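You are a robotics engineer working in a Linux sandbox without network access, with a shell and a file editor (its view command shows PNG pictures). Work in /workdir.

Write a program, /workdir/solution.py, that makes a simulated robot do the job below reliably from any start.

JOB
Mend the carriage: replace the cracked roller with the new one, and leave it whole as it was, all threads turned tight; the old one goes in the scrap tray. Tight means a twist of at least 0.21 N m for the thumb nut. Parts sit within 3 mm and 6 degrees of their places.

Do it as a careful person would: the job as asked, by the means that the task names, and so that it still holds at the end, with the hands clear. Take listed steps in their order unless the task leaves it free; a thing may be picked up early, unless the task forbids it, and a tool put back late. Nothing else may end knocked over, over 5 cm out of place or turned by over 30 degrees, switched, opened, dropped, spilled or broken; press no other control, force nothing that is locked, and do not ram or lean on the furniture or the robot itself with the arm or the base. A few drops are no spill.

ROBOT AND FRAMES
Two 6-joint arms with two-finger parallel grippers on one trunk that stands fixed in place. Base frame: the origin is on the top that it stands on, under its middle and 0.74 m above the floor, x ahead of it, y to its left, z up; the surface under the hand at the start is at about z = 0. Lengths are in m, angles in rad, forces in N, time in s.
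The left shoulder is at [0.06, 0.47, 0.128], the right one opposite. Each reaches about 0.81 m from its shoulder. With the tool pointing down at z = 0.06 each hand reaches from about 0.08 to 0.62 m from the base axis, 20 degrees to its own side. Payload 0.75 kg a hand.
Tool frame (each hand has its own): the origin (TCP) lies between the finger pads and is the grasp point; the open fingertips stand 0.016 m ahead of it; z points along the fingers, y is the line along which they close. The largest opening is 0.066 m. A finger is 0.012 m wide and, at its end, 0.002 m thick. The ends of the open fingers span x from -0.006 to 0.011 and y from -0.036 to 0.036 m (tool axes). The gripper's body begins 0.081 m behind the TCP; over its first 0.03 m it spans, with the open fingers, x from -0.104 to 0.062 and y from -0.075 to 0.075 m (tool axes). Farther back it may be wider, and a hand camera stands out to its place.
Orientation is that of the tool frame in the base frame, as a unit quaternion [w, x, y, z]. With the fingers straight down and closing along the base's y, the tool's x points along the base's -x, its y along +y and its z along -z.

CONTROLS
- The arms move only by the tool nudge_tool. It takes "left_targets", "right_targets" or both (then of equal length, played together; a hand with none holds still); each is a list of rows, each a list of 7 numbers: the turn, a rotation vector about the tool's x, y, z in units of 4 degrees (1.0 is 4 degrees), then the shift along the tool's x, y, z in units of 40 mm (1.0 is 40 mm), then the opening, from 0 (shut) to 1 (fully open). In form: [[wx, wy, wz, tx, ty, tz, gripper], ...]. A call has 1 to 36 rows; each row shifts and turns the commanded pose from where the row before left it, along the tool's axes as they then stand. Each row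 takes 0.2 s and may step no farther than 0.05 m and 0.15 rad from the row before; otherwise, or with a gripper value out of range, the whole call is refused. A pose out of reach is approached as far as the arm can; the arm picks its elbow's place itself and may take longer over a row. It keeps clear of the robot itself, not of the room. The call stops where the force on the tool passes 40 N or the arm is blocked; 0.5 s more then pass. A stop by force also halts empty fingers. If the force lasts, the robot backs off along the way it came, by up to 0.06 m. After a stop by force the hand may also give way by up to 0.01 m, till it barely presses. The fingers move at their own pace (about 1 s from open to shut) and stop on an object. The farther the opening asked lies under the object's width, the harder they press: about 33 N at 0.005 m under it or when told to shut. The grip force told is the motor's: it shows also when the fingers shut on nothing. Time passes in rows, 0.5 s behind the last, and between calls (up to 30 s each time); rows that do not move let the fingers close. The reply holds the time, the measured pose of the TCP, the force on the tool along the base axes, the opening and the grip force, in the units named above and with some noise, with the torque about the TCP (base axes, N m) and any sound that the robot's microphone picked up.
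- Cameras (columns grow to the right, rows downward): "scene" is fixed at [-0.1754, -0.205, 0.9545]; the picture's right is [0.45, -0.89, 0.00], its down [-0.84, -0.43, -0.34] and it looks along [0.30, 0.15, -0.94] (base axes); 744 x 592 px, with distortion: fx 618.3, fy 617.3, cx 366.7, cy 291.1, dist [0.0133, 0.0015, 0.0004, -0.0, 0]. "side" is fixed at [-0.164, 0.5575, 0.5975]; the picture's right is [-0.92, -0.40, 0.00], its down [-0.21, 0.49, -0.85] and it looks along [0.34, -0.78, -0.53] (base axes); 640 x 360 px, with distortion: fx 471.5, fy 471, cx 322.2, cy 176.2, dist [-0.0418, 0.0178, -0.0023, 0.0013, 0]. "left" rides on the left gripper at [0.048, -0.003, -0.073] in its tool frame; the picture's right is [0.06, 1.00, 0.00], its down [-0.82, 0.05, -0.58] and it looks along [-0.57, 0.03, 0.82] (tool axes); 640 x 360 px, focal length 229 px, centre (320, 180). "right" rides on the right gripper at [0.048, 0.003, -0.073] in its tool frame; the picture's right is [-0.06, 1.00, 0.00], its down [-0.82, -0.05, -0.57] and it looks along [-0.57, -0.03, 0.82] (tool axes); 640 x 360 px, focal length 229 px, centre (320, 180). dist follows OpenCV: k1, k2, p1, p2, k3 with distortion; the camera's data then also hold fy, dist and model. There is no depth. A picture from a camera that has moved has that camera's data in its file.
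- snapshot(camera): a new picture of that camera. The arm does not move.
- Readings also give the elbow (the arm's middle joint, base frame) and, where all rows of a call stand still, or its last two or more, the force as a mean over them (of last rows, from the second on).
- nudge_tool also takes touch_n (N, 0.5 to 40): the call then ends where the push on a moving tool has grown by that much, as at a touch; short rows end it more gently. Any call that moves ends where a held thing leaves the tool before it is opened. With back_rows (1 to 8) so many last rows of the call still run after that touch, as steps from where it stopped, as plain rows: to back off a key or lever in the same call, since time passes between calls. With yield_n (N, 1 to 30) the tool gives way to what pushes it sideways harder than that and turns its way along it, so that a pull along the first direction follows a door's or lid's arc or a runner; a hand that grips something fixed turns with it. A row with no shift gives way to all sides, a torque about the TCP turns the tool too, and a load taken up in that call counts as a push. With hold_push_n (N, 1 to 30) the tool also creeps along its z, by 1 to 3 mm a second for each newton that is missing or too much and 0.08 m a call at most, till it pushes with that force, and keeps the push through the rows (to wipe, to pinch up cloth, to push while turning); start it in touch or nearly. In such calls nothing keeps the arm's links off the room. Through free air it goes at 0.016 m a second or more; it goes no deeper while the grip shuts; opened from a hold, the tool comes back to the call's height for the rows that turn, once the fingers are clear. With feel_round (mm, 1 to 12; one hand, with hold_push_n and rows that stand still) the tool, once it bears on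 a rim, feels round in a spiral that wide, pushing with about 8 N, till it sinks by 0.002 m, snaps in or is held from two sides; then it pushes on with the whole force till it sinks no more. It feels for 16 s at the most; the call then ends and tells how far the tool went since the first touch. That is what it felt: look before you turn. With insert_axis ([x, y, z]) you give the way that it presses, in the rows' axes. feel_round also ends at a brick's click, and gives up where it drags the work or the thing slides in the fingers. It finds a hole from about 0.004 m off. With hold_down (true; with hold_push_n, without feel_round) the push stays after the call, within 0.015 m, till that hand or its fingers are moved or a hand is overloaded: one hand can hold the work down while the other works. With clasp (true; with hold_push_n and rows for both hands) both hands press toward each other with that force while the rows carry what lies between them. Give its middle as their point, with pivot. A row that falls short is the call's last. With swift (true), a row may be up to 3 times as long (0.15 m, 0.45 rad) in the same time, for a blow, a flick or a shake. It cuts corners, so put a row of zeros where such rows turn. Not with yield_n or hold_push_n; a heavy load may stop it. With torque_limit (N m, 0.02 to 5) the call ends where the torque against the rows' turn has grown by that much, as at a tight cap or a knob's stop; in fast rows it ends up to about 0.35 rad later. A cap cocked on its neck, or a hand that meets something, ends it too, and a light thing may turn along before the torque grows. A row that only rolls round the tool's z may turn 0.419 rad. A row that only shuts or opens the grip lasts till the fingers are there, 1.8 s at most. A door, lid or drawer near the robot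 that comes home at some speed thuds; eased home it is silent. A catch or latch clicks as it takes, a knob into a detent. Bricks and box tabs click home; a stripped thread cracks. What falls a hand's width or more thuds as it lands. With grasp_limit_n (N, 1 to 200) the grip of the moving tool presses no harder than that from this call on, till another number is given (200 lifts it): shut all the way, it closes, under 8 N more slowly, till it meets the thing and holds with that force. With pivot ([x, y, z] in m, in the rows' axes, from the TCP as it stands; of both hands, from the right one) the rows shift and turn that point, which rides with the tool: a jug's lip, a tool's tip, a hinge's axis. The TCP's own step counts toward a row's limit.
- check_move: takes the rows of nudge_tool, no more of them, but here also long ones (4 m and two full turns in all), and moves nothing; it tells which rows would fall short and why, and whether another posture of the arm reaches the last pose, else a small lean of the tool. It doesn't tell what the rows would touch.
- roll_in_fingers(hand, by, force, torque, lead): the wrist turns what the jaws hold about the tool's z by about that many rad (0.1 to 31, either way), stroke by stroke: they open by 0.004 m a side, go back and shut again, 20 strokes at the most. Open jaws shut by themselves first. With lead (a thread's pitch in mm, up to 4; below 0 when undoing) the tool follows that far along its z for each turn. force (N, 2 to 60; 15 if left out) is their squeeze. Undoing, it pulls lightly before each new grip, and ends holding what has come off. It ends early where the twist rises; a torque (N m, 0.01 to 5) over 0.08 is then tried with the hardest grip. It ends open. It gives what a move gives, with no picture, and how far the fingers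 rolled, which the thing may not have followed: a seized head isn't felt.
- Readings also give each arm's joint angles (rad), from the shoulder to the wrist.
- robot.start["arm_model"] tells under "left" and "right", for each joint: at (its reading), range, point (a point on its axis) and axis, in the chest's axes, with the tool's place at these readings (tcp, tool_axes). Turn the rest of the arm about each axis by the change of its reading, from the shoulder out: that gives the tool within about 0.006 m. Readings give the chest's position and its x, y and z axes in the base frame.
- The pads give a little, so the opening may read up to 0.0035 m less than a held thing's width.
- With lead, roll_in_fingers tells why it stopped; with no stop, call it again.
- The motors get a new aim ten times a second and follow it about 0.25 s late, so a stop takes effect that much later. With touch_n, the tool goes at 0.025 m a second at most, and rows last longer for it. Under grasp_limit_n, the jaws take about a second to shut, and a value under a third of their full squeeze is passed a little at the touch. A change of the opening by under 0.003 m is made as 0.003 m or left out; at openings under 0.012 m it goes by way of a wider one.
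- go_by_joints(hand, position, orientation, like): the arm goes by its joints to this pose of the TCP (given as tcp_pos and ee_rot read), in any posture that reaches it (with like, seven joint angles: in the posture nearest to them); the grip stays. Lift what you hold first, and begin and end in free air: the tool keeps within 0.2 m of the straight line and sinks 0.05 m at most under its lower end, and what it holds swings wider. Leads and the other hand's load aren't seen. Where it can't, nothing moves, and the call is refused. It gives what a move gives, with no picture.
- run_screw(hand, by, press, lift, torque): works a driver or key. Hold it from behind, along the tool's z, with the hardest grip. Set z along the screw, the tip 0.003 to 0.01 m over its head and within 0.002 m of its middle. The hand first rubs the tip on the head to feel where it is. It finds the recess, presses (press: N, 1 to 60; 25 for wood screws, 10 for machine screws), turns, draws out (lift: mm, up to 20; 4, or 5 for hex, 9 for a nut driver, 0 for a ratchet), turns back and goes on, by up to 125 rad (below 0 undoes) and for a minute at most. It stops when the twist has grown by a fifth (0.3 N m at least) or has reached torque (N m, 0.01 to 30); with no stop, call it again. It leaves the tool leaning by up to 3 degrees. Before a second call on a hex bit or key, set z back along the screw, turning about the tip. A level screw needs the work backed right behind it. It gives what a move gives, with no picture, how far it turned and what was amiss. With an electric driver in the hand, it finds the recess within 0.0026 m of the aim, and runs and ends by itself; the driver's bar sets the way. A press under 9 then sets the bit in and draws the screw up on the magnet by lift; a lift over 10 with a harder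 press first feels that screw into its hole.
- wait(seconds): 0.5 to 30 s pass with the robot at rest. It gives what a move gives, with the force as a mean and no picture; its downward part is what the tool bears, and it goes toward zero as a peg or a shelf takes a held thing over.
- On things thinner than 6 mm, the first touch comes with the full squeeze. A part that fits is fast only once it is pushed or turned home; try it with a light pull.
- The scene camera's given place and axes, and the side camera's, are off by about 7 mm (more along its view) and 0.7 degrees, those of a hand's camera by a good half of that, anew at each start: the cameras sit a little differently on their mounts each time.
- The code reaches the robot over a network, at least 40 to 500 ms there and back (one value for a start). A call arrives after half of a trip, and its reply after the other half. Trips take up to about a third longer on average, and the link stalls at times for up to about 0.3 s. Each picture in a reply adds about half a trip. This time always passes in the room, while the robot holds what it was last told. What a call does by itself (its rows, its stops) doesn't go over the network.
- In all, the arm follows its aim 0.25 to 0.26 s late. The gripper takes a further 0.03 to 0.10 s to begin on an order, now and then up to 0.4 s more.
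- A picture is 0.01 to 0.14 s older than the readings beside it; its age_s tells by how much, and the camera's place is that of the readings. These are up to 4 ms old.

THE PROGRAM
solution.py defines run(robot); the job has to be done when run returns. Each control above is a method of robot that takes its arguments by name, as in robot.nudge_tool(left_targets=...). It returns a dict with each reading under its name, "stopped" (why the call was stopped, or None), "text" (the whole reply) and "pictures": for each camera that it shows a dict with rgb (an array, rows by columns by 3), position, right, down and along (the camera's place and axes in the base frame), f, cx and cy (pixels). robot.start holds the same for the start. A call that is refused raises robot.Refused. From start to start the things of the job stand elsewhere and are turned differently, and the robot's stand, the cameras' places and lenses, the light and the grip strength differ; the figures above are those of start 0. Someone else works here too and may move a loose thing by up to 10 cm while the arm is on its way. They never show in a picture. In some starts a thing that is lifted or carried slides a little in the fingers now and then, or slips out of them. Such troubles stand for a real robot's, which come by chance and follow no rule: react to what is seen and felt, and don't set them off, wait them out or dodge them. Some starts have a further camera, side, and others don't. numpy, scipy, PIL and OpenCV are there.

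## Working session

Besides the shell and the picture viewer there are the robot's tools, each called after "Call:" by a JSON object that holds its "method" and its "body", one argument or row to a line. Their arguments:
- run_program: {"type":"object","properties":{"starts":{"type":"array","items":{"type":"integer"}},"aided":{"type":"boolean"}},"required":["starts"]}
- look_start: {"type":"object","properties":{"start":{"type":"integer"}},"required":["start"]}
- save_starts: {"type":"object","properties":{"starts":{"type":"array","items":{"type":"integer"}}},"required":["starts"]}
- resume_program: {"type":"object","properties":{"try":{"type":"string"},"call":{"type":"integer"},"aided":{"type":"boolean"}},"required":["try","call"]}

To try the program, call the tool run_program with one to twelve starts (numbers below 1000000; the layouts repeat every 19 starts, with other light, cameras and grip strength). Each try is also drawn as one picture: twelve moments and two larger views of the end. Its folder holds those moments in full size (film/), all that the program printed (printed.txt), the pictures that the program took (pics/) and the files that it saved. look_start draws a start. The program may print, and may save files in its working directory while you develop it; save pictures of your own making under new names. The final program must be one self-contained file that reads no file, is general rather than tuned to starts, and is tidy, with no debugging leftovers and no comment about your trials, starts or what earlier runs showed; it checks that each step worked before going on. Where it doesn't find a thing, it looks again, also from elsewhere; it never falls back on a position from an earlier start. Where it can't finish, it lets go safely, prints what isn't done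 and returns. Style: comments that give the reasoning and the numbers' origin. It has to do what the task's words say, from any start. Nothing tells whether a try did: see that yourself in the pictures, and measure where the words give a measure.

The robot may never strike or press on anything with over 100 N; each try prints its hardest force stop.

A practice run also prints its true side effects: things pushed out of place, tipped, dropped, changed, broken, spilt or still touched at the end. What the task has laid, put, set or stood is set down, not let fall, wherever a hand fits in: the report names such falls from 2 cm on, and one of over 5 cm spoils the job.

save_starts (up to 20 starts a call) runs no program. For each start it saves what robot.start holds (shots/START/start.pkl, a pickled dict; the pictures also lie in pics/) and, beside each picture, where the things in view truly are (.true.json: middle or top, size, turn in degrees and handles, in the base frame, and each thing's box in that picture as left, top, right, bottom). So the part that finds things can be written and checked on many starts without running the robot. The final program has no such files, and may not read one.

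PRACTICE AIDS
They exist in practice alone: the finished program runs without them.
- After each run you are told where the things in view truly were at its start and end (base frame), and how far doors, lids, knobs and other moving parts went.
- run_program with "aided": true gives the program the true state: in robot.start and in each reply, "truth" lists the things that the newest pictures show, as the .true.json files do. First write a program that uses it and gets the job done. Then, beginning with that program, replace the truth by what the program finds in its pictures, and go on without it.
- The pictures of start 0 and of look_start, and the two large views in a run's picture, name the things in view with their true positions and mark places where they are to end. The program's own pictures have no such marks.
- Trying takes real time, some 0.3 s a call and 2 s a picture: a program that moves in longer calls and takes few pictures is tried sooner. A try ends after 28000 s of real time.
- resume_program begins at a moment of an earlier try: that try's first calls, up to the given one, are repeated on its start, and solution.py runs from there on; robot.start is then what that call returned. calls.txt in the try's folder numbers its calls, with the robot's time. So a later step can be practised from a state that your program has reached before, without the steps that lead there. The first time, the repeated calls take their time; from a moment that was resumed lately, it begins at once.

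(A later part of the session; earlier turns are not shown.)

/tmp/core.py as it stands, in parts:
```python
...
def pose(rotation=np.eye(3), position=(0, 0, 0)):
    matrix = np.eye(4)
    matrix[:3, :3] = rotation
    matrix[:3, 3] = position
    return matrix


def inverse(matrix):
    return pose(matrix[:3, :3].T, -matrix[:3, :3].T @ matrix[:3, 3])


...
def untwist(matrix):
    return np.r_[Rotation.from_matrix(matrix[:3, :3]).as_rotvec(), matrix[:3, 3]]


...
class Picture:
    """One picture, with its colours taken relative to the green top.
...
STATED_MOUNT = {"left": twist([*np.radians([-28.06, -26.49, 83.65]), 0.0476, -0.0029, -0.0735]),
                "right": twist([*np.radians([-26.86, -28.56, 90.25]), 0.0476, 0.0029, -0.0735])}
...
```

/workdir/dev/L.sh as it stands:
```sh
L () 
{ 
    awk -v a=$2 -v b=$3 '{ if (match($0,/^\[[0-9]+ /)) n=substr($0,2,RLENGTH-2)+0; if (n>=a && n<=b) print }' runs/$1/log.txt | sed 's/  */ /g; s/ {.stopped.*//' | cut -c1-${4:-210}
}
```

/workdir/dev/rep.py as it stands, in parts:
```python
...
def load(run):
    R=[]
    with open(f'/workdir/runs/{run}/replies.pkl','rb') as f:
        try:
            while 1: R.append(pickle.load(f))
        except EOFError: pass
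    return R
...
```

```bash
cd /workdir; cat > /tmp/a.py <<'EOF'
import sys; sys.path.insert(0,'/workdir/dev')
from cases import *
np.set_printoptions(precision=2)
for s in [0,1,2,3,4,5,6,7,8,9,10,11,13,14,15,16,17,18]:
    st=pickle.load(open(f'shots/{s}/start.pkl','rb')); row=[]
    for side in ('left','right'):
        w,x,y,z=st[side+'_ee_rot']; T=pose(Rotation.from_quat([x,y,z,w]).as_matrix(),st[side+'_tcp_pos']); p=Picture(st['pictures'][side])
        d=untwist(inverse(T)@p.given_pose@inverse(STATED_MOUNT[side])); m=inverse(T)@p.given_pose
        row.append(f"{np.degrees(d[:3])} {(m-STATED_MOUNT[side])[:3,3]*1e3} f {p.focal[0]}")
    print(s,*row)
print({k:v for k,v in st['pictures']['left'].items() if k!='rgb'}); print([k for k in st]); print(st['text'][:1500])
EOF
python3 /tmp/a.py
```

```text
0 [ 0.04 -0.05 -0.02] [0.51 0.05 0.01] f 229.3 [-0.03  0.01  0.03] [ 0.02  0.15 -0.19] f 229.3
1 [0.02 0.04 0.07] [ 0.61  0.09 -0.  ] f 229.3 [-0.06 -0.01  0.03] [-0.27 -0.25 -0.4 ] f 229.3
2 [ 0.09 -0.04 -0.05] [-0.39  0.39  0.09] f 229.3 [ 0.04 -0.09  0.  ] [ 0.26 -0.05 -0.09] f 229.3
3 [-0.15 -0.03  0.01] [-0.18 -0.11  0.  ] f 229.3 [-0.07  0.01 -0.05] [ 0.42 -0.15 -0.18] f 229.3
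4 [-0.03  0.03  0.1 ] [0.02 0.34 0.42] f 229.3 [0.   0.09 0.01] [ 0.11 -0.54  0.21] f 229.3
5 [-0.09 -0.   -0.04] [0.26 0.1  0.13] f 229.3 [-0.09 -0.07  0.01] [-0.08  0.2   0.03] f 229.3
6 [0.13 0.01 0.01] [-0.01 -0.26  0.03] f 229.3 [ 0.08 -0.02  0.05] [ 0.38  0.   -0.15] f 229.3
7 [-0.14 -0.01 -0.13] [-0.33  0.45 -0.09] f 229.3 [-0.09  0.02  0.02] [-1.31 -0.23  2.12] f 229.3
8 [-0.06 -0.01 -0.12] [ 0.47  0.39 -0.09] f 229.3 [-0.02  0.04 -0.06] [ 0.16 -0.16 -0.18] f 229.3
9 [-0.09 -0.11 -0.02] [-0.04 -0.43 -0.07] f 229.3 [-0.02 -0.16 -0.04] [ 0.44  0.35 -0.47] f 229.3
10 [-0.01  0.04 -0.03] [-0.53 -0.26 -0.01] f 229.3 [ 0.02  0.01 -0.03] [ 0.57  0.   -0.28] f 229.3
11 [-0.08  0.05  0.02] [ 0.42 -0.36 -0.31] f 229.3 [ 0.05 -0.05 -0.02] [ 0.08  0.8  -0.18] f 229.3
13 [-0.02 -0.   -0.07] [-3.56  0.23  5.56] f 229.3 [-0.05  0.   -0.05] [-0.09 -0.   -0.2 ] f 229.3
14 [ 0.05  0.12 -0.03] [-0.39  0.4  -0.09] f 229.3 [ 0.02  0.05 -0.09] [ 0.68 -0.2  -0.06] f 229.3
15 [-0.03 -0.01 -0.04] [-0.01 -0.36  0.03] f 229.3 [ 0.02  0.06 -0.09] [ 0.09  0.21 -0.25] f 229.3
16 [0.03 0.08 0.05] [-1.11  0.77  1.69] f 229.3 [0.04 0.09 0.12] [ 0.27 -0.41 -0.28] f 229.3
17 [-0.03 -0.05 -0.12] [ 0.6  -0.33 -0.06] f 229.3 [ 0.01 -0.02 -0.03] [-0.27  0.49 -0.57] f 229.3
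18 [-0.01  0.01 -0.13] [-0.44 -0.35 -0.02] f 229.3 [-0.06 -0.02 -0.09] [0.8  0.2  0.11] f 229.3
{'position': array([0.29, 0.12, 0.34]), 'right': array([-0.06,  1.  ,  0.02]), 'down': array([0.83, 0.04, 0.56]), 'along': array([ 0.56,  0.05, -0.83]), 'f': 229.3, 'cx': 320.0, 'cy': 180.0, 'age_s': 0.119}
['stopped', 'text', 't', 'left_tcp_pos', 'left_ee_rot', 'left_contact_force', 'left_torque', 'left_opening', 'left_grasp_force', 'left_joint angles', 'left_elbow', 'right_tcp_pos', 'right_ee_rot', 'right_contact_force', 'right_torque', 'right_opening', 'right_grasp_force', 'right_joint angles', 'right_elbow', 'chest position', 'chest axes', 'pictures', 'arm_model']
t: 0.0
left_tcp_pos: [0.3313, 0.123, 0.2649]
left_ee_rot: [-0.008, 0.003, 1.0, 0.009]
left_contact_force: [-0.3, 0.8, 0.2]
left_torque: [0.0, -0.03, 0.01]
left_opening: 0.0661
left_grasp_force: 0.0
left_joint angles: [0.906, 0.333, 0.0, 0.995, 0.002, 1.838, 0.901]
left_elbow: [0.1548, 0.3488, 0.3921]
right_tcp_pos: [0.3183, -0.1527, 0.2747]
right_ee_rot: [-0.007, -0.004, 1.0, -0.008]
right_contact_force: [-0.1, -0.4, -0.3]
right_torque: [-0.03, -0.02, 0.01]
right_opening: 0.0661
right_grasp_force: 0.0
right_joint angles: [0.887, 0.208, 0.0, 1.143, 0.002, 1.81, 0.88]
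right_elbow: [0.136, -0.3769, 0.409]
chest position: [0.0, 0.0, 0.128]
chest axes: [[1.0, 0.0004, 0.0], [-0.0004, 1.0, 0.0], [0.0, 0.0, 1.0]]
```

```bash
cd /workdir; . dev/L.sh; L 011_start14 76 122 230 | grep -v "   look\|settle" | head -70
```

```text
[77 165s] look right [ -0.9 -68.7 99.1] tilt [ 0.2 -0.4] yaw 89.8 | ok 122 0.90 innov 0.05 [-0.3 -0.1 -0. ] chassis [-0.1 0.8] -0.25
[77 165s] held right thumb nut [ -0.9 -70.1 79.6] tilt [-0. 0.2] yaw -0.1 hand [ 1.5 -0.1 19.5] [ 0.6 -0.3] shares [0.89] true [ -1. -70. 80.] tilt 0 yaw 214.0
[77 165s] SET_DOWN right [ -59.7 -199.7 0. ] tilt [0. 0.] yaw -0.0 2.618
[79 170s] look right [ -59.2 -199.8 55.5] tilt [ 0.9 -0.1] yaw 149.7 | ok 58 0.92 innov 0.09 [-0.3 0.5 -0.5] chassis [ 0.2 -0.3] -0.18
[79 170s] held right thumb nut [ -67.3 -195.3 25.5] tilt [13.6 -7.9] yaw 59.7 hand [-8.8 0. 30.1] [-14.8 -0.3] SLID shares [0. 0.67 0.45 0.53 0. ] true [ -58. -199. 36.] tilt 1 yaw -86.0
[79 170s] bare False
[79 170s] SET_DOWN right [ 45.3 -184.7 0. ] tilt [0. 0.] yaw -0.0 1.5708
[80 175s] ! nudge_tool {} -> INJECTED DROP of right thumb nut row 8/18 {}
the right thumb nut slipped out of the fingers; trying again
[82 178s] SEARCH right thumb nut
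[84 181s] look right [ 4.8 -183.6 131.3] tilt [-0.1 -0.5] yaw 90.1 | ok 261 0.86 innov 0.13 [ 0.5 0.1 -0.4] chassis [-0. -0.4] -0.13
[84 181s] spot right thumb nut [ -75.5 -142.1 0. ] tilt [0. 0.] yaw -0.0 0.75 
[84 181s] locate right thumb nut True [ -70.3 -145.4 9.6] tilt [-46.3 15. ] yaw 162.9 T 58 shares [0. 0. 0. 0. 0.28 0.34 0.66 0.37 0.46 0.39 0.49 0.5 0.59 0.63 0.41 0.78] true [ -67. -153. 10.] tilt 90 yaw -47.0
[84 181s] best grip right [ -84.2 -138.8 28. ] tilt [-33.7 20.6] yaw -180.0 8.2
[84 181s] best grip left [ -84.2 -138.8 28. ] tilt [-33.7 20.6] yaw -180.0 8.2
[84 181s] TAKE right right thumb nut
[84 181s] best grip right [ -84.2 -138.8 28. ] tilt [-33.7 20.6] yaw -180.0 8.2
[86 190s] look right [-103.3 -124.4 54.3] tilt [-33.7 21.7] yaw 179.1 | ok 53 0.83 innov 0.27 [ 0.3 -0.1 0.3] chassis [-0.3 -0.2] -0.37
[86 190s] spot right thumb nut [ -62.6 -161.1 0. ] tilt [0. 0.] yaw -0.0 0.58 
[86 190s] spot right thumb nut [ -52.6 -171.1 0. ] tilt [0. 0.] yaw -0.0 0.41 
[86 190s] spot right thumb nut [ -48.6 -157.1 0. ] tilt [0. 0.] yaw -0.0 0.35 
[86 190s] locate right thumb nut False [ -70.3 -145.4 9.6] tilt [-46.3 15. ] yaw 162.9 T 0 shares [0. 0. 0. 0. 0.39 0.38 0.45 0.34 0.35 0.38 0.6 0.46 0.38 0.38 0.52 0.41] true [ -67. -153. 10.] tilt 90 yaw -47.0
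the right thumb nut is not where it was; trying again
[88 196s] SEARCH right thumb nut
[90 202s] look right [ -73.2 -145.2 131.1] tilt [-0.1 -0.4] yaw 90.5 | ok 178 0.89 innov 0.12 [ 0. -0.3 0.2] chassis [-0. 0.2] -0.38
[90 202s] spot right thumb nut [ -68.1 -147.2 0. ] tilt [0. 0.] yaw -0.0 0.77 
[90 202s] locate right thumb nut True [ -64.5 -157.1 12.8] tilt [-40. 39.5] yaw 135.7 T 79 shares [0. 0. 0. 0. 0.15 0.39 0.55 0.42 0.39 0.64 0.49 0.51 0.62 0.33 0.52 0.61] true [ -67. -153. 10.] tilt 90 yaw -47.0
[90 202s] best grip right [ -70.3 -146.8 25.8] tilt [-1.1 22. ] yaw -41.3 0.7
[90 202s] best grip left [ -70.3 -146.8 25.8] tilt [-1.1 22. ] yaw -41.3 0.7
[90 202s] TAKE right right thumb nut
[90 202s] best grip right [ -70.3 -146.8 25.8] tilt [-1.1 22. ] yaw -41.3 0.7
[92 212s] look right [ -70.8 -130. 61.8] tilt [-0.8 22. ] yaw -41.4 | no 29 0.60 innov 0.00 [0. 0. 0.] chassis [-0. 0.2] -0.38
[92 212s] spot right thumb nut [ -61.9 -165.4 0. ] tilt [0. 0.] yaw -0.0 0.57 
[92 212s] spot right thumb nut [ -51.9 -175.4 0. ] tilt [0. 0.] yaw -0.0 0.40 
[92 212s] spot right thumb nut [ -47.9 -161.4 0. ] tilt [0. 0.] yaw -0.0 0.35 
[92 212s] locate right thumb nut True [ -57.8 -161.8 16.2] tilt [ 42.2 -37.4] yaw 140.7 T 100 shares [0. 0. 0. 0. 0.38 0.41 0.39 0.35 0.29 0.42 0.37 0.41 0.17 0.27 0.39 0.51] true [ -67. -153. 10.] tilt 90 yaw -47.0
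[92 212s] best grip right [ -65.6 -158.4 27. ] tilt [-8.8 -8.5] yaw -39.3 0.1
[94 218s] look right [ -70.9 -166. 64.3] tilt [-9. -8.2] yaw -39.5 | ok 55 0.82 innov 0.13 [ 0.1 -0.2 0.4] chassis [-0.4 -0.3] -0.63
[94 218s] spot right thumb nut [ -59.5 -152.4 0. ] tilt [0. 0.] yaw -0.0 0.67 
[94 218s] spot right thumb nut [ -59.5 -166.4 0. ] tilt [0. 0.] yaw -0.0 0.34 
[94 218s] locate right thumb nut True [ -59.6 -160.1 15.1] tilt [ 39.3 -41.5] yaw 133.3 T 95 shares [0. 0. 0. 0. 0.43 0.26 0.44 0.37 0.44 0.44 0.4 0.48 0.5 0.44 0.46 0.27] true [ -67. -153. 10.] tilt 90 yaw -47.0
[94 218s] best grip right [ -64.5 -149.7 26. ] tilt [ 2.9 21.3] yaw 132.0 0.2
[97 229s] look right [ -62.6 -135.3 64.1] tilt [ 2.8 21.1] yaw 132.0 | ok 53 0.95 innov 0.12 [ 0.1 -0.2 -0.2] chassis [-0.4 -0.1] -0.56
[97 229s] spot right thumb nut [ -74.9 -154.1 0. ] tilt [0. 0.] yaw -0.0 0.82 
[97 229s] locate right thumb nut True [ -67.6 -158.5 11.9] tilt [-36.2 41. ] yaw 129.5 T 73 shares [0. 0. 0. 0. 0.17 0.31 0.46 0.46 0.33 0.47 0.5 0.6 0.49 0.39 0.6 0.51] true [ -67. -153. 10.] tilt 90 yaw -47.0
[97 229s] best grip right [ -77.3 -149.1 25.3] tilt [-21.1 16.9] yaw 129.5 0.3
[99 233s] look right [ -90.8 -139.7 60. ] tilt [-21.1 17.5] yaw 129.8 | no 39 0.85 innov 0.00 [0. 0. 0.] chassis [-0.4 -0.1] -0.56
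[99 233s] spot right thumb nut [ -64.5 -150.6 0. ] tilt [0. 0.] yaw -0.0 0.67 
[99 233s] locate right thumb nut True [ -62.8 -158.2 15.5] tilt [ 38.9 -41.6] yaw 133.1 T 97 shares [0.04 0.03 0.04 0. 0.33 0.35 0.55 0.54 0.45 0.64 0.33 0.44 0.38 0.49 0.48 0.52] true [ -67. -153. 10.] tilt 90 yaw -47.0
[99 233s] best grip right [ -76.9 -151.3 29.6] tilt [-40.1 4.8] yaw 136.9 1.1
the right hand found no grip on the right thumb nut; trying again
[101 238s] best grip right [ -76.9 -151.3 29.6] tilt [-40.1 4.8] yaw 136.9 1.1
[101 238s] best grip left [ -76.6 -146.9 23.6] tilt [-38.5 25.2] yaw -45.1 0.3
[101 238s] TAKE right right thumb nut
[101 238s] best grip right [ -76.9 -151.3 29.6] tilt [-40.1 4.8] yaw 136.9 1.1
[103 242s] look right [-102.9 -147.9 57.2] tilt [-40.1 5.5] yaw 137.1 | ok 67 0.87 innov 0.20 [ 0.1 -0.6 -0.2] chassis [-0.3 -0.4] -0.58
[103 242s] spot right thumb nut [ -58. -148.2 0. ] tilt [0. 0.] yaw -0.0 0.78 
[103 242s] spot right thumb nut [ -60. -162.2 0. ] tilt [0. 0.] yaw -0.0 0.38 
[103 242s] locate right thumb nut True [ -62.6 -159.8 18.8] tilt [ 39. -41.9] yaw 132.9 T 92 shares [0. 0. 0. 0. 0.48 0.39 0.42 0.45 0.45 0.38 0.32 0.45 0.42 0.37 0.51 0.4 ] true [ -67. -153. 10.] tilt 90 yaw -47.0
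[103 242s] best grip right [ -75.2 -150.2 28.2] tilt [-32.8 17.1] yaw 133.4 0.4
[107 249s] ! nudge_tool {'touch_n': 20} -> stopped in row 4 (right hand): the force on the tool changed by as much as was asked; the commanded pose now lies on the row's line, as far along as the tool got {}
the right arm was stopped: stopped in row 4 (right hand): the force on the tool changed by as much as was asked; the commanded pose now lies on the row's line, as far along as the tool got; trying again
[109 252s] best grip right [ -75.2 -150.2 28.2] tilt [-32.8 17.1] yaw 133.4 0.4
[109 252s] best grip left [ -68.7 -148.9 30. ] tilt [-3. 23.3] yaw 132.5 0.0
[109 252s] TAKE right right thumb nut
[109 252s] best grip right [ -75.2 -150.2 28.2] tilt [-32.8 17.1] yaw 133.4 0.4
[111 255s] look right [ -99.4 -139.3 57. ] tilt [-32.9 17.3] yaw 133.8 | no 45 0.94 innov 0.00 [0. 0. 0.] chassis [-0.3 -0.4] -0.58
[111 255s] spot right thumb nut [ -49.8 -149.8 0. ] tilt [0. 0.] yaw -0.0 0.70 
[111 255s] spot right thumb nut [ -49.8 -163.8 0. ] tilt [0. 0.] yaw -0.0 0.41 
[111 255s] spot right thumb nut [ -35.8 -151.8 0. ] tilt [0. 0.] yaw -0.0 0.37 
```

```bash
cd /workdir; cat > dev/v.py <<'EOF'
import sys,cv2,numpy as np
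ims=[]
for a in sys.argv[1:]:
    if not a.isdigit(): run=a; continue
    im=cv2.resize(cv2.imread(f'/workdir/runs/{run}/v{int(a):03d}.jpg'),(800,450),interpolation=cv2.INTER_AREA); im=(255*(im/255)**0.75).astype(np.uint8)
    cv2.putText(im,f'{run} {a}',(5,20),0,0.6,(0,255,255),2); ims.append(im)
ims+=[ims[0]*0]*(len(ims)%2)
cv2.imwrite('/workdir/view/a.png',np.vstack([np.hstack(ims[i:i+2]) for i in range(0,len(ims),2)]))
EOF
python3 dev/v.py 011_start14 79 84 90 94
```

```text
(no output)
```

View /workdir/view/a.png

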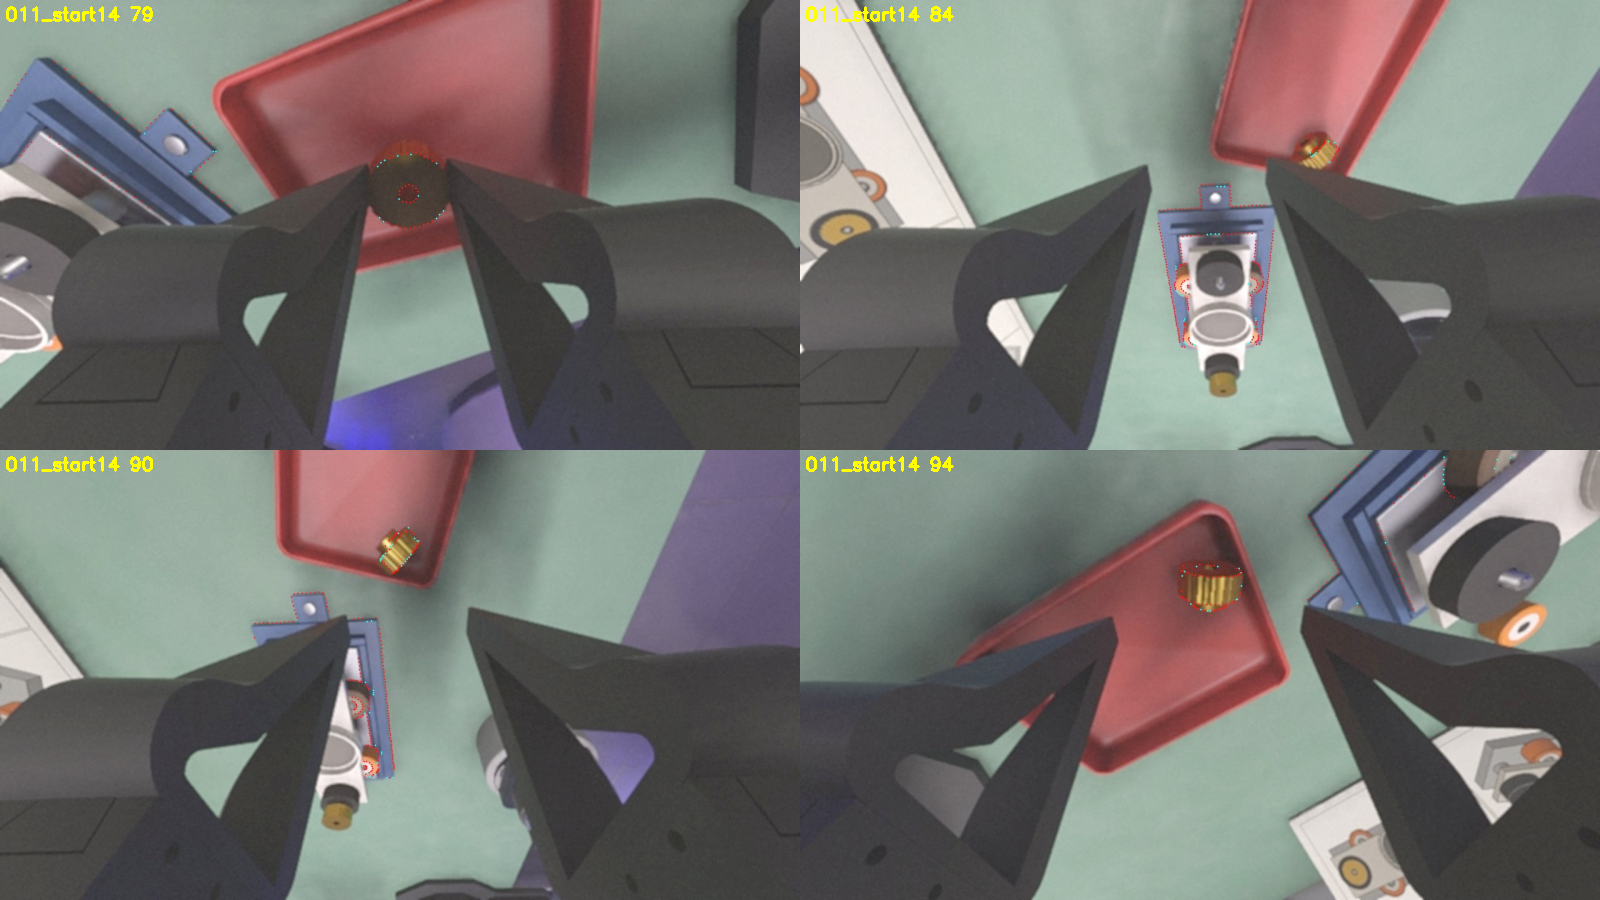

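```bash
cd /workdir; . dev/L.sh; grep -a "trying again\|INJECTED" runs/011_start6/log.txt | sed 's/ {.*INJ/ INJ/; s/nudge_tool//; s/; trying again//' | cut -c1-110 | uniq -c | tail -14; L 011_start6 280 345 200 | grep -v "   look\|settle\|spot" | head -50
```

```text
      1 [80 187s]    !  INJECTED DROP of right thumb nut row 5/18 {}
      1 the right thumb nut slipped out of the fingers
      1 [199 428s]    !  INJECTED DROP of left buffer row 9/18 {}
      1 the left buffer slipped out of the fingers
      1 [212 456s]    !  INJECTED DROP of deck row 4/30 {}
      1 the deck slipped out of the fingers
      1 [244 527s]    !  INJECTED DROP of cracked roller row 11/21 {}
      1 the cracked roller slipped out of the fingers
      1 [326 675s]    !  INJECTED DROP of deck row 12/31 {}
      1 the deck slipped out of the fingers
     11 the deck is not where it was
[280 599s] PUT_BACK right new roller
[280 599s] best grip left None -1000.0
[280 599s] TAKE right new roller
[282 602s] look right [ 25.4 -184.8 57.2] tilt [ 1.2 -0.2] yaw 90.4 | ok 386 0.79 innov 0.14 [ 0.8 -0. -0.9] chassis [0.3 0.2] 0.05
[282 602s] locate new roller True [ 27. -183.3 0.1] tilt [0. 0.3] yaw 0.3 T 0 shares [0.95] true [ 27. -183. 0.] tilt 0 yaw 130.0
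[287 610s] grip 28.3 33.5 N [ 26.4 -183.3 18.6] tilt [-0.3 0.4] yaw 90.5 F [ 1. 0.2 -1.1]
[289 612s] look right [ 27.7 -182.9 34. ] tilt [-0.4 0.4] yaw 90.3 | ok 160 0.73 innov 0.13 [-0.3 -0.9 0.1] chassis [0.8 0.1] 0.21
[289 612s] held new roller [ 27.8 -182.4 15.7] tilt [-0.1 0.8] yaw 0.2 hand [-0.6 0. 18.3] [0.4 0.4] shares [1.] true [ 27. -182. 16.] tilt 0 yaw 130.0
[289 612s] THREAD_ON right 0.018
[291 618s] look right [-24.1 -41. 61.1] tilt [-0.9 0. ] yaw 89.9 | ok 238 0.82 innov 0.27 [ 0.3 -0.5 0.6] chassis [0.4 0.4] 0.21
[291 618s] held new roller [-24. -40.4 42.6] tilt [-0.2 0.7] yaw -0.2 hand [-0.6 0.1 18.6] [0.6 0.7] shares [0.94] true [-24. -40. 43.] tilt 1 yaw 130.0
[296 624s] look right [-24. -40.6 58.4] tilt [-0.6 -0.5] yaw 90.2 | ok 229 0.79 innov 0.13 [-0.2 0.1 0.1] chassis [0.3 0.4] 0.24
[296 624s] held new roller [-24. -39.8 39.8] tilt [0.2 0.3] yaw 0.1 hand [-0.7 0.1 18.6] [0.7 0.8] shares [0.94] true [-24. -40. 41.] tilt 1 yaw 130.0
[305 636s] move [-23.6 -40.4 47.2] tilt [-0.5 -0.7] yaw 90.1 off [-0. 1.5 -0.4] F [-0.6 -0.4 0.8]
[306 636s] look right [-23.7 -40.4 46.8] tilt [-0.6 -0.5] yaw 90.2 | ok 193 0.71 innov 0.13 [-0.1 -0.4 0.3] chassis [0.1 0.6] 0.25
[306 636s] held new roller [-23.6 -39.6 28.4] tilt [0.1 0.1] yaw 0.0 hand [-0.6 0.1 18.4] [0.6 0.7] shares [0.94] true [-23. -40. 29.] tilt 1 yaw 130.0
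[307 639s] move [-23.6 -40.2 36.5] tilt [-0.6 -0.7] yaw 90.2 off [0.1 0.2 1.6] F [-1. -0.6 6.9]
[310 642s] look right [-23.9 -41.7 63.1] tilt [-0.5 -0.3] yaw 90.2 | ok 287 0.82 innov 0.06 [-0.1 0.1 0.1] chassis [0.2 0.7] 0.14
[310 642s] locate new roller True [-23.5 -39.4 17.6] tilt [0.4 0.5] yaw 0.1 T 1 shares [1. 1. 1. 0.99] true [-23. -40. 18.] tilt 0 yaw 130.0
[310 642s] PUT_BACK left deck
[310 642s] best grip right None -1000.0
[310 642s] TAKE left deck
[312 652s] arrived left off [-5.8 -5.5 1. ]
[313 652s] look left [-19.5 255.7 66.1] tilt [-1.2 -0. ] yaw -91.3 | ok 398 0.83 innov 0.14 [ 0.3 0.3 -0. ] chassis [0.4 0.6] 0.08
[313 652s] locate deck True [-14. 261. 0.3] tilt [-0.2 -0.1] yaw -89.9 T 0 shares [1.] true [-14. 260. 0.] tilt 0 yaw -90.0
[323 667s] grip 57.2 32.9 N [-13.2 260.2 27.2] tilt [-0.5 0.6] yaw -88.9 F [-0.8 2. 0.6]
[325 669s] look left [-12.8 259.4 41.5] tilt [-0.6 0.6] yaw -89.1 | ok 255 0.86 innov 0.15 [-0. -0. 0.] chassis [0.3 0.6] 0.14
[325 669s] held deck [-12.5 260.5 14.4] tilt [-0.3 -0.3] yaw -89.9 hand [ 1.4 -0. 27.1] [ 0.9 -0.3] shares [1.] true [-12. 259. 14.] tilt 0 yaw -90.0
[325 669s] THREAD_ON left 0.036
[326 675s] ! nudge_tool {} -> INJECTED DROP of deck row 12/31 {}
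the deck slipped out of the fingers; trying again
[328 679s] SEARCH deck
[330 682s] look left [ -9.2 167.7 129.8] tilt [ 0.2 -0. ] yaw -89.8 | ok 533 0.89 innov 0.07 [0.1 0.1 0.4] chassis [0.5 0.2] 0.09
[330 682s] locate deck True [-12.9 220.8 9.3] tilt [-4.6 17.8] yaw -73.7 T 19 shares [0.33 0.34 0.34 0.32 0.5 0.4 0.32 0.74 0. 1. 0.26 0.51 0.53 0.67 0.66 0.67] true [-13. 223. 9.] tilt 19 yaw -74.0
[330 682s] best grip left [-14.2 226.2 33.9] tilt [-2.1 9.5] yaw -73.7 20.0
[330 682s] best grip right None -1000.0
[330 682s] TAKE left deck
[330 682s] best grip left [-14.2 226.2 33.9] tilt [-2.1 9.5] yaw -73.7 20.0
[332 688s] look left [-14.5 232.9 73.3] tilt [-2.2 9.6] yaw -73.8 | ok 438 0.80 innov 0.14 [-0.2 -0.1 -0.3] chassis [0.5 0.3] 0.14
[332 688s] locate deck False [-12.9 220.8 9.3] tilt [-4.6 17.8] yaw -73.7 T 0 shares [0.36 0.36 0.34 0.34 0.38 0.35 0.29 0.24 0. 0.19 0.07] true [-13. 223. 9.] tilt 19 yaw -74.0
the deck is not where it was; trying again
[334 694s] SEARCH deck
[336 696s] look left [-11.2 221.1 128.7] tilt [-0. -0.3] yaw -89.8 | ok 488 0.83 innov 0.07 [0.5 0.1 0.1] chassis [0.5 0.2] 0.13
[336 696s] locate deck True [-12.9 221.1 9.4] tilt [-4.6 18.1] yaw -73.7 T 19 shares [0.39 0.37 0.31 0.27 0.41 1. 1. 1. 1. 1. 1. 0.49 1. 0.63 0.65 0.63] true [-13. 223. 9.] tilt 19 yaw -74.0
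[336 696s] best grip left [-14.2 226.5 34. ] tilt [-2.1 9.7] yaw -73.7 20.0
[336 696s] best grip right None -1000.0
[336 696s] TAKE left deck
[336 696s] best grip left [-14.2 226.5 34. ] tilt [-2.1 9.7] yaw -73.7 20.0
[338 702s] look left [-16.4 233.7 73.9] tilt [-2.1 9.9] yaw -73.9 | ok 440 0.80 innov 0.12 [-0.1 0.1 -0.2] chassis [0.5 0.3] 0.14
[338 702s] locate deck False [-12.9 221.1 9.4] tilt [-4.6 18.1] yaw -73.7 T 0 shares [0.29 0.45 0.38 0.31 0.58 0.22 0.35 0. 0. 0.25 0.37] true [-13. 223. 9.] tilt 19 yaw -74.0
```

```bash
cd /workdir; . dev/L.sh; grep -a "trying again\|INJECTED" runs/011_start9/log.txt | sed 's/ {.*INJ/ INJ/; s/nudge_tool//; s/; trying again//' | cut -c1-130 | uniq -c | tail -24; grep -a "locate\|held\|^.[0-9]* [0-9]*s. [A-Z]" runs/011_start9/log.txt | sed 's/  */ /g; s/shares \[\([0-9. ]\{0,14\}\)[0-9. ]*\]/sh \1/' | awk '{n=substr($1,2)+0; if (n>=325 && n<=520) print}' | cut -c1-190 | head -70
```

```text
      1 [162 354s]    !  INJECTED DROP of left thumb nut row 9/17 {}
      1 the left thumb nut slipped out of the fingers
      1 [237 513s]    !  INJECTED DROP of deck row 12/28 {}
      1 the deck slipped out of the fingers
      1 [284 612s]    !  INJECTED DROP of new roller row 5/24 {}
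      1 the new roller slipped out of the fingers
      1 the deck is not where it was
      1 the right thumb nut is not where it was
      1 [439 876s]    !  INJECTED DROP of right thumb nut row 16/25 {}
      1 the right thumb nut slipped out of the fingers
      1 the left arm was stopped: stopped in row 5 (left hand): the force on the tool passed its limit at 43 N (the readings are from afte
      1 the right hand found no grip on the right thumb nut
      1 the right thumb nut is not where it was
      1 the fingers did not get hold of the right thumb nut
      3 the right thumb nut does not go on
      2 the right thumb nut is not where it was
[325 668s] held new roller [-23.7 -39.9 27.4] tilt [0.1 0.1] yaw 0.2 hand [-0. -0. 18.4] [0.4 0.1] sh 0.95 true [-23. -40. 28.] tilt 1 yaw -89.0
[329 674s] locate new roller True [-23.6 -39.8 18. ] tilt [-0.1 0.6] yaw 0.2 T 1 sh 0.97 0.97 0.95 true [-23. -40. 18.] tilt 0 yaw -89.0
[329 674s] PUT_BACK left deck
[329 674s] TAKE left deck
[332 684s] locate deck True [-93. 213.3 0.2] tilt [0.3 0. ] yaw 0.3 T 0 sh 1. true [-92. 213. 0.] tilt 0 yaw 0.0
[339 695s] held deck [-92.8 212.5 16.4] tilt [0.5 0.5] yaw 0.1 hand [ 0.8 0. 25.9] [ 0.2 -0.2] sh 1. true [-92. 213. 17.] tilt 0 yaw 0.0
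[339 695s] THREAD_ON left 0.036
[341 702s] held deck [-1.3 0.9 68.1] tilt [ 0.5 -0.8] yaw 0.2 hand [ 0.9 -0. 26. ] [ 0.3 -0.1] sh 0.96 true [-1. 1. 69.] tilt 1 yaw 0.0
[349 711s] held deck [ 1. -0.3 67. ] tilt [ 0.1 -0. ] yaw 0.1 hand [ 0.9 0. 25.9] [ 0.3 -0.1] sh 0.96 true [ 1. 0. 68.] tilt 0 yaw 0.0
[357 721s] held deck [-0.5 0.6 59.8] tilt [0.2 0.4] yaw 0.1 hand [ 0.9 0. 26. ] [ 0.3 -0.1] sh 0.99 true [-1. 1. 60.] tilt 0 yaw 0.0
[361 728s] locate deck False [-1. 1.5 35.9] tilt [0.2 0.6] yaw 0.2 T 0 sh 0.44 0.44 0.33 true [-1. 1. 36.] tilt 0 yaw 0.0
[361 728s] SEARCH deck
[363 735s] locate deck True [-2.3 8.2 51.3] tilt [-1. -5.3] yaw 1.0 T 5 sh 0.64 0.44 0.5  true [-1. 1. 36.] tilt 0 yaw 0.0
[363 735s] TAKE left deck
[365 743s] locate deck True [-0.5 1. 35.7] tilt [0.3 0. ] yaw 0.1 T 0 sh 0.92 0.92 0.4  true [-1. 1. 36.] tilt 0 yaw 0.0
[367 746s] locate deck False [-0.5 1. 35.7] tilt [0.3 0. ] yaw 0.1 T 0 sh 0.54 0.53 0.36 true [-1. 1. 36.] tilt 0 yaw 0.0
[369 752s] SEARCH deck
[371 757s] locate deck True [-0.6 1.1 35.2] tilt [ 0.3 -0.4] yaw 0.2 T 1 sh 0.73 0.47 0.48 true [-1. 1. 36.] tilt 0 yaw 0.0
[371 757s] PUT_BACK left left buffer
[371 757s] TAKE left left buffer
[373 761s] locate left buffer True [ 41.4 199.9 0.1] tilt [0. 0.3] yaw -0.3 T 0 sh 1. true [ 42. 199. 0.] tilt 0 yaw -1.0
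[382 774s] held left buffer [ 41.7 199.6 14. ] tilt [-0.2 0.8] yaw 0.1 hand [ 0.2 -0. 18.9] [-0.5 -0.6] sh 0.87 true [ 42. 200. 15.] tilt 0 yaw -1.0
[382 774s] THREAD_ON left 0.043
[384 779s] held left buffer [ 5. 71.8 73.7] tilt [-0.1 -0.3] yaw 2.1 hand [-0. -0. 19.2] [-0.8 -0.9] sh 0.81 true [ 5. 72. 75.] tilt 1 yaw 1.0
[389 784s] held left buffer [-0.1 69.6 66.8] tilt [-1.2 0. ] yaw 2.1 hand [-0. -0.1 19.2] [-0.9 -0.7] sh 0.81 true [ 0. 70. 68.] tilt 2 yaw 1.0
[391 787s] held left buffer [ 0.2 68. 61.5] tilt [-1.5 1. ] yaw 2.3 hand [-0. -0.1 19.3] [-1.3 -0.5] sh 0.79 0.79 0.65 true [ 0. 69. 63.] tilt 1 yaw 1.0
[395 794s] locate left buffer True [ 0.8 69.6 42.8] tilt [0.1 0.6] yaw 0.1 T 1 sh 0.96 0.96 0.96 true [ 1. 70. 43.] tilt 0 yaw 1.0
[395 794s] PUT_BACK right right buffer
[395 794s] TAKE right right buffer
[398 804s] locate right buffer True [ -4.9 -250.7 0. ] tilt [-0. 0.] yaw -0.0 T 0 sh 1. true [ -5. -250. 0.] tilt 0 yaw 1.0
[403 812s] held right buffer [ -4. -250.7 15.5] tilt [-0.2 -1. ] yaw 0.2 hand [-0.5 -0. 18.7] [-1.2 0.2] sh 0.92 true [ -4. -250. 16.] tilt 0 yaw 1.0
[403 812s] THREAD_ON right 0.043
[405 818s] held right buffer [ 5. -70.8 72.2] tilt [-0.1 -2.8] yaw 0.6 hand [-0.6 -0.1 18.8] [-4.8 0.2] sh 0.81 true [ 5. -71. 73.] tilt 2 yaw 1.0
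[407 819s] held right buffer [ -0.2 -69.4 68. ] tilt [-0. -1.6] yaw 0.1 hand [-0.7 -0. 18.9] [-6.4 0.3] sh 1. true [ 0. -70. 69.] tilt 5 yaw 0.0
[410 823s] held right buffer [ 0.7 -67.4 62.5] tilt [-0.1 -2.3] yaw 0.1 hand [-0.8 -0. 18.8] [-8.1 0.3] sh 0.97 true [ 1. -67. 63.] tilt 6 yaw 0.0
[412 826s] held right buffer [ 0.1 -70.8 65.9] tilt [ 0.3 -0.6] yaw 0.3 hand [-0.8 -0. 18.8] [-9.1 0.4] sh 1. true [ 0. -71. 67.] tilt 8 yaw 1.0
[414 827s] held right buffer [ 0.1 -68.5 67.9] tilt [ 0. -1.8] yaw 0.2 hand [-0.8 -0. 18.7] [-9.9 0.3] sh 0.9 true [ 0. -68. 68.] tilt 8 yaw 0.0
[417 831s] held right buffer [ 0.5 -68.4 61.4] tilt [-0.4 -0.7] yaw 0.4 hand [-0.8 0. 18.7] [-10.3 0.3] sh 1. true [ 1. -68. 62.] tilt 10 yaw 0.0
[421 838s] locate right buffer True [ 0.4 -69.8 43.8] tilt [-0. 0.2] yaw 0.0 T 0 sh 0.98 0.98 0.98 true [ 1. -70. 43.] tilt 0 yaw 1.0
[421 838s] SCREW_ON right right thumb nut
[421 838s] PUT_BACK right right thumb nut
[421 838s] TAKE right right thumb nut
[423 841s] locate right thumb nut False [ 25.2 -176.3 0. ] tilt [0. 0.] yaw 0.0 T 0 sh 0.34 0.33 0.32 true [ 81. -243. 0.] tilt 0 yaw 213.0
[425 845s] SEARCH right thumb nut
[427 847s] locate right thumb nut False [ 25.2 -176.3 0. ] tilt [0. 0.] yaw 0.0 T 0 sh 0.24 0.22 0.22 true [ 81. -243. 0.] tilt 0 yaw 213.0
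[431 857s] locate right thumb nut True [ 80.6 -241.4 1.2] tilt [ 2. -8.2] yaw -0.1 T 8 sh 0. 0. 0. 0. 0. true [ 81. -243. 0.] tilt 0 yaw 213.0
[431 857s] TAKE right right thumb nut
[433 861s] locate right thumb nut True [ 81.2 -243.6 0. ] tilt [ 0.1 -0.2] yaw -0.2 T 0 sh 0.89 0.52 true [ 81. -243. 0.] tilt 0 yaw 213.0
[438 869s] held right thumb nut [ 82.6 -243.6 15.9] tilt [ 0.3 -0.4] yaw -0.4 hand [ 1.1 -0. 20.4] [-0.2 0.4] sh 0.89 true [ 82. -243. 16.] tilt 0 yaw 213.0
[438 869s] THREAD_ON right 0.063
[441 879s] SEARCH right thumb nut
[443 881s] locate right thumb nut True [137.8 -52.6 16. ] tilt [0. 0.] yaw -179.7 T 180 sh 0. 0. 0. 0. 0. true [138. -52. 0.] tilt 180 yaw 245.0
[443 881s] TAKE left right thumb nut
[446 893s] locate right thumb nut True [132.4 -50.8 16.1] tilt [0.6 0.1] yaw 15.5 T 179 sh 0.65 0.81 0.71 true [138. -52. 0.] tilt 180 yaw 245.0
[449 900s] TAKE right right thumb nut
[452 915s] locate right thumb nut True [135.8 -51. 0.1] tilt [-0.4 0.2] yaw -32.5 T 0 sh 0.74 0.7 0.54  true [138. -52. 0.] tilt 180 yaw 245.0
[454 921s] locate right thumb nut True [138.1 -52.2 16. ] tilt [-0.1 0. ] yaw -179.8 T 180 sh 0.52 0.68 0.47 true [138. -52. 0.] tilt 180 yaw 245.0
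[456 928s] locate right thumb nut True [137.1 -51.8 1.2] tilt [-8.7 -1.4] yaw 138.5 T 9 sh 0.68 0.66 0.63 true [138. -52. 0.] tilt 180 yaw 245.0
[458 932s] locate right thumb nut True [137.5 -52.1 16.2] tilt [ 0.6 -0.4] yaw -84.8 T 179 sh 0.33 0.69 0.47 true [138. -52. 0.] tilt 180 yaw 245.0
[460 937s] TAKE right right thumb nut
[462 941s] locate right thumb nut True [136.2 -51.4 0. ] tilt [-0.1 0.1] yaw -0.0 T 0 sh 0.67 0.59 0.72 true [138. -52. 0.] tilt 180 yaw 245.0
[464 947s] locate right thumb nut True [ 191.1 -112.8 31.8] tilt [-49.4 5.5] yaw 171.5 T 60 sh 0.05 0.03 0.48 true [138. -52. 0.] tilt 180 yaw 245.0
[466 953s] locate right thumb nut False [ 191.1 -112.8 31.8] tilt [-49.4 5.5] yaw 171.5 T 0 sh 0.41 0.35 0.24 true [138. -52. 0.] tilt 180 yaw 245.0
[468 957s] SEARCH right thumb nut
[472 973s] locate right thumb nut True [138.2 -51.8 16.1] tilt [-0. 0.4] yaw 148.4 T 180 sh 0. 0. 0. 0. 0. true [138. -52. 0.] tilt 180 yaw 245.0
[472 973s] TAKE right right thumb nut
[475 989s] locate right thumb nut True [136. -51.1 16.3] tilt [ 0.9 -0.6] yaw -15.8 T 179 sh 0.55 0.68 0.71 true [138. -52. 0.] tilt 180 yaw 245.0
[485 1007s] SEARCH right thumb nut
[488 1018s] locate right thumb nut True [109.3 -28.6 16. ] tilt [0.2 0. ] yaw 179.9 T 180 sh 0. 0. 0. 0. 0. 
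[488 1018s] TAKE right right thumb nut
```

```bash
cd /workdir; . dev/L.sh; grep -a "locate\|held\|again\|^.[0-9]* [0-9]*s. [A-Z]" runs/011_start9/log.txt | sed 's/  */ /g; s/shares \[\([0-9. ]\{0,14\}\)[0-9. ]*\]/sh \1/; s/right thumb //' | awk '{if ($1 ~ /^\[/) n=substr($1,2)+0; if (n>=488 && n<=600) print}' | cut -c1-170 | head -30; L 011_start9 446 449 | head; L 011_start9 476 486 | head -12; python3 dev/v.py 011_start9 446 452 456 464 361 423
```

```text
[488 1018s] locate nut True [109.3 -28.6 16. ] tilt [0.2 0. ] yaw 179.9 T 180 sh 0. 0. 0. 0. 0. 
[488 1018s] TAKE right nut
[490 1024s] locate nut True [108.6 -28.8 0. ] tilt [ 0. -0.2] yaw 115.4 T 0 sh 0. 0. 0. 0. 0. 
[501 1040s] held nut [107.6 -29.8 8.9] tilt [ 0.2 -0. ] yaw 115.4 hand [-0.2 0.1 23.7] [0.2 0. ] SLID sh 0.65 0.69 0.66 true [109. -30. 14.] tilt 180 yaw 252.0
[501 1040s] THREAD_ON right 0.063
[503 1046s] held nut [ 3.7 -69.2 78.2] tilt [-0.6 -0.5] yaw 30.7 hand [-0.2 0. 23.7] [0.6 0.1] sh 0.65 0.58 0.63 true [ 4. -69. 83.] tilt 179 yaw 167.0
[511 1055s] held nut [ 1.2 -69.1 68. ] tilt [-0.1 -0. ] yaw 30.7 hand [-0.3 0.1 23.7] [ 0.3 -0.2] sh 0.74 0.74 0.35 true [ 2. -69. 73.] tilt 179 yaw 167.0
[514 1059s] held nut [ 1.2 -68.2 68. ] tilt [-0.2 -0.7] yaw 30.5 hand [ 0.2 -0.1 23. ] [ 0.3 -0.8] sh 0.68 0.54 0.55 true [ 1. -68. 73.] tilt 180 yaw 166.0
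[516 1061s] held nut [ 0.8 -68.3 67.6] tilt [-0.2 -0.6] yaw 30.4 hand [-0.1 -0.2 23.2] [-0.2 -0.9] sh 0.52 0.47 0.48 true [ 1. -68. 72.] tilt 180 yaw 166.0
[521 1067s] held nut [ 0.6 -69.9 67.3] tilt [-0.2 0.5] yaw 30.4 hand [ 0.1 -0.2 23.1] [ 0.3 -1. ] sh 0.71 0.73 0.69 true [ 1. -70. 72.] tilt 179 yaw 166.0
[523 1069s] held nut [ -1.3 -68.7 65. ] tilt [-0.2 -0.2] yaw 30.4 hand [ 0.2 -0.3 22.9] [ 0.2 -1.2] sh 0.7 0.53 0.68  true [ -1. -68. 69.] tilt 180 yaw 166.0
[525 1072s] held nut [ 2.9 -70.5 66.6] tilt [-0.4 0.1] yaw 30.5 hand [-0. -0.3 23.3] [ 0.2 -1.5] sh 0.73 0.75 0.75 true [ 3. -70. 72.] tilt 179 yaw 166.0
[534 1082s] held nut [ 1.1 -68.5 69.1] tilt [ 0. -0.2] yaw 30.2 hand [ 0.1 -0.3 23.1] [ 0.3 -1.9] sh 0.71 0.33 0.73 true [ 2. -68. 74.] tilt 179 yaw 166.0
[539 1088s] held nut [ 0.1 -68.2 67. ] tilt [-0.7 -0.7] yaw 30.9 hand [ 0.2 -0.4 22.8] [-0. -2.] sh 0.69 0.54 0.68 true [ 0. -68. 72.] tilt 179 yaw 166.0
[541 1090s] held nut [ -3.8 -68.8 65.6] tilt [0.7 0.8] yaw 31.1 hand [ 0.2 -0.4 22.9] [ 0.3 -1.6] sh 0.73 0.62 0.69 true [ -3. -69. 70.] tilt 179 yaw 166.0
[550 1101s] held nut [ -0.4 -69.6 68.5] tilt [ 0.2 -0.3] yaw 30.7 hand [ 0.2 -0.4 22.8] [ 0.1 -1.5] sh 0.69 0.66 0.36 true [ 0. -69. 73.] tilt 179 yaw 166.0
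[552 1104s] held nut [ -3.1 -68.8 66.9] tilt [ 0.4 -0.1] yaw 31.0 hand [ 0.3 -0.4 22.9] [ 0.5 -1.5] sh 0.73 0.74 0.71 true [ -3. -69. 72.] tilt 180 yaw 166.0
[554 1106s] held nut [ 1.5 -70.5 65.3] tilt [-0. 0.1] yaw 30.8 hand [ 0.2 -0.4 23. ] [ 0.3 -1.4] sh 0.69 0.68 0.68 true [ 2. -71. 70.] tilt 179 yaw 166.0
[561 1114s] held nut [ 1.3 -67.7 67.8] tilt [0.3 0.1] yaw 30.3 hand [ 0.2 -0.3 22.8] [ 0.5 -1.2] sh 0.74 0.68 0.69 true [ 1. -68. 73.] tilt 179 yaw 165.0
[567 1121s] held nut [ -1.6 -66.3 64.8] tilt [ 0.1 -0. ] yaw 30.6 hand [ 0.3 -0.3 22.7] [ 0.4 -1.3] sh 0.66 0.54 0.66 true [ -1. -66. 69.] tilt 179 yaw 165.0
[569 1123s] held nut [ -1.6 -68.9 65. ] tilt [0.1 0.3] yaw 31.3 hand [ 0.3 -0.4 22.8] [ 0.5 -1.3] sh 0.69 0.65 0.69 true [ -1. -69. 69.] tilt 179 yaw 166.0
[573 1128s] held nut [ 0.8 -69.6 67.5] tilt [ 0.5 -0.9] yaw 29.7 hand [ 0.2 -0.4 22.9] [ 0.2 -1.4] sh 0.66 0.69 0.66 true [ 1. -70. 72.] tilt 179 yaw 165.0
[577 1133s] held nut [ -1.3 -68.3 66.8] tilt [ 0.6 -1.3] yaw 29.5 hand [ 0.4 -0.4 22.6] [ 0.5 -1.5] sh 0.65 0.65 0.58 true [ -1. -68. 71.] tilt 179 yaw 164.0
the nut does not go on; trying again
[579 1137s] THREAD_ON right 0.063
[581 1139s] held nut [ 0.8 -66.9 75.7] tilt [-0.1 -0.4] yaw 30.5 hand [ 0.3 -0.4 22.8] [ 0.4 -1.4] sh 0.6 0.65 0.54  true [ 1. -67. 80.] tilt 179 yaw 165.0
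[585 1143s] held nut [ 0.7 -69.4 68.1] tilt [-0.3 0.8] yaw 30.9 hand [ 0.2 -0.4 22.8] [ 0.2 -1.5] sh 0.66 0.7 0.68  true [ 1. -69. 73.] tilt 179 yaw 166.0
[587 1146s] held nut [ 0.3 -67.8 67.4] tilt [-0.6 0.5] yaw 31.1 hand [ 0.3 -0.4 22.8] [ 0.6 -1.6] sh 0.65 0.46 0.53 true [ 0. -68. 72.] tilt 179 yaw 166.0
[589 1148s] held nut [ -1.7 -67.9 66.9] tilt [-0.1 -0.2] yaw 31.0 hand [ 0.2 -0.4 22.9] [ 0.3 -1.5] sh 0.69 0.69 0.69 true [ -2. -68. 72.] tilt 179 yaw 166.0
[594 1153s] held nut [ 1. -69.1 68.6] tilt [ 0.6 -0.8] yaw 30.0 hand [ 0.2 -0.4 22.8] [ 0. -1.8] sh 0.65 0.63 0.66 true [ 1. -69. 73.] tilt 180 yaw 165.0
[446 893s] look left [ 78.8 -56.4 49.2] tilt [-45. 14.2] yaw -16.4 | no 0 0.00 innov 0.00 [0. 0. 0.] chassis [0.4 0.3] 0.18
[446 893s] spot right thumb nut [148. -52.4 0. ] tilt [0. 0.] yaw -0.0 0.99 
[446 893s] locate right thumb nut True [132.4 -50.8 16.1] tilt [0.6 0.1] yaw 15.5 T 179 shares [0.65 0.81 0.71 0.54 0.57 0.73 0.44 0.71 0.67 0.28 0.49 0.47 0.34 0.58 0.63 0.86] true [138. -52. 0.] tilt 180 yaw 
[446 893s] best grip left [122.3 -50.8 18.3] tilt [-46. -0.3] yaw 0.5 -6.0
[447 896s] ! nudge_tool {} -> stopped in row 5 (left hand): the force on the tool passed its limit at 43 N (the readings are from after the stop); the commanded pose is now the measured one {}
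the left arm was stopped: stopped in row 5 (left hand): the force on the tool passed its limit at 43 N (the readings are from after the stop); the commanded pose is now the measured one; trying again
[449 900s] best grip right [125.3 -48.9 18.3] tilt [-32.1 8.5] yaw 165.5 -3.8
[449 900s] best grip left [125.3 -48.9 18.3] tilt [-32.1 8.5] yaw 165.5 -3.8
[449 900s] TAKE right right thumb nut
[449 900s] best grip right [125.3 -48.9 18.3] tilt [-32.1 8.5] yaw 165.5 -3.8
[480 999s] settle True in 4 off [-0.6 0.4 0.2] tilt [-33. -0.]
[481 1001s] settle True in 0 off [ 0.1 -0.6 0.4] tilt [-32.9 0.2]
[482 1003s] grip 0.0 25.7 N [129.3 -50.8 20.9] tilt [-32.9 -0.1] yaw -0.4 F [1.6 1.9 0.2]
the fingers did not get hold of the right thumb nut; trying again
[485 1007s] SEARCH right thumb nut
```

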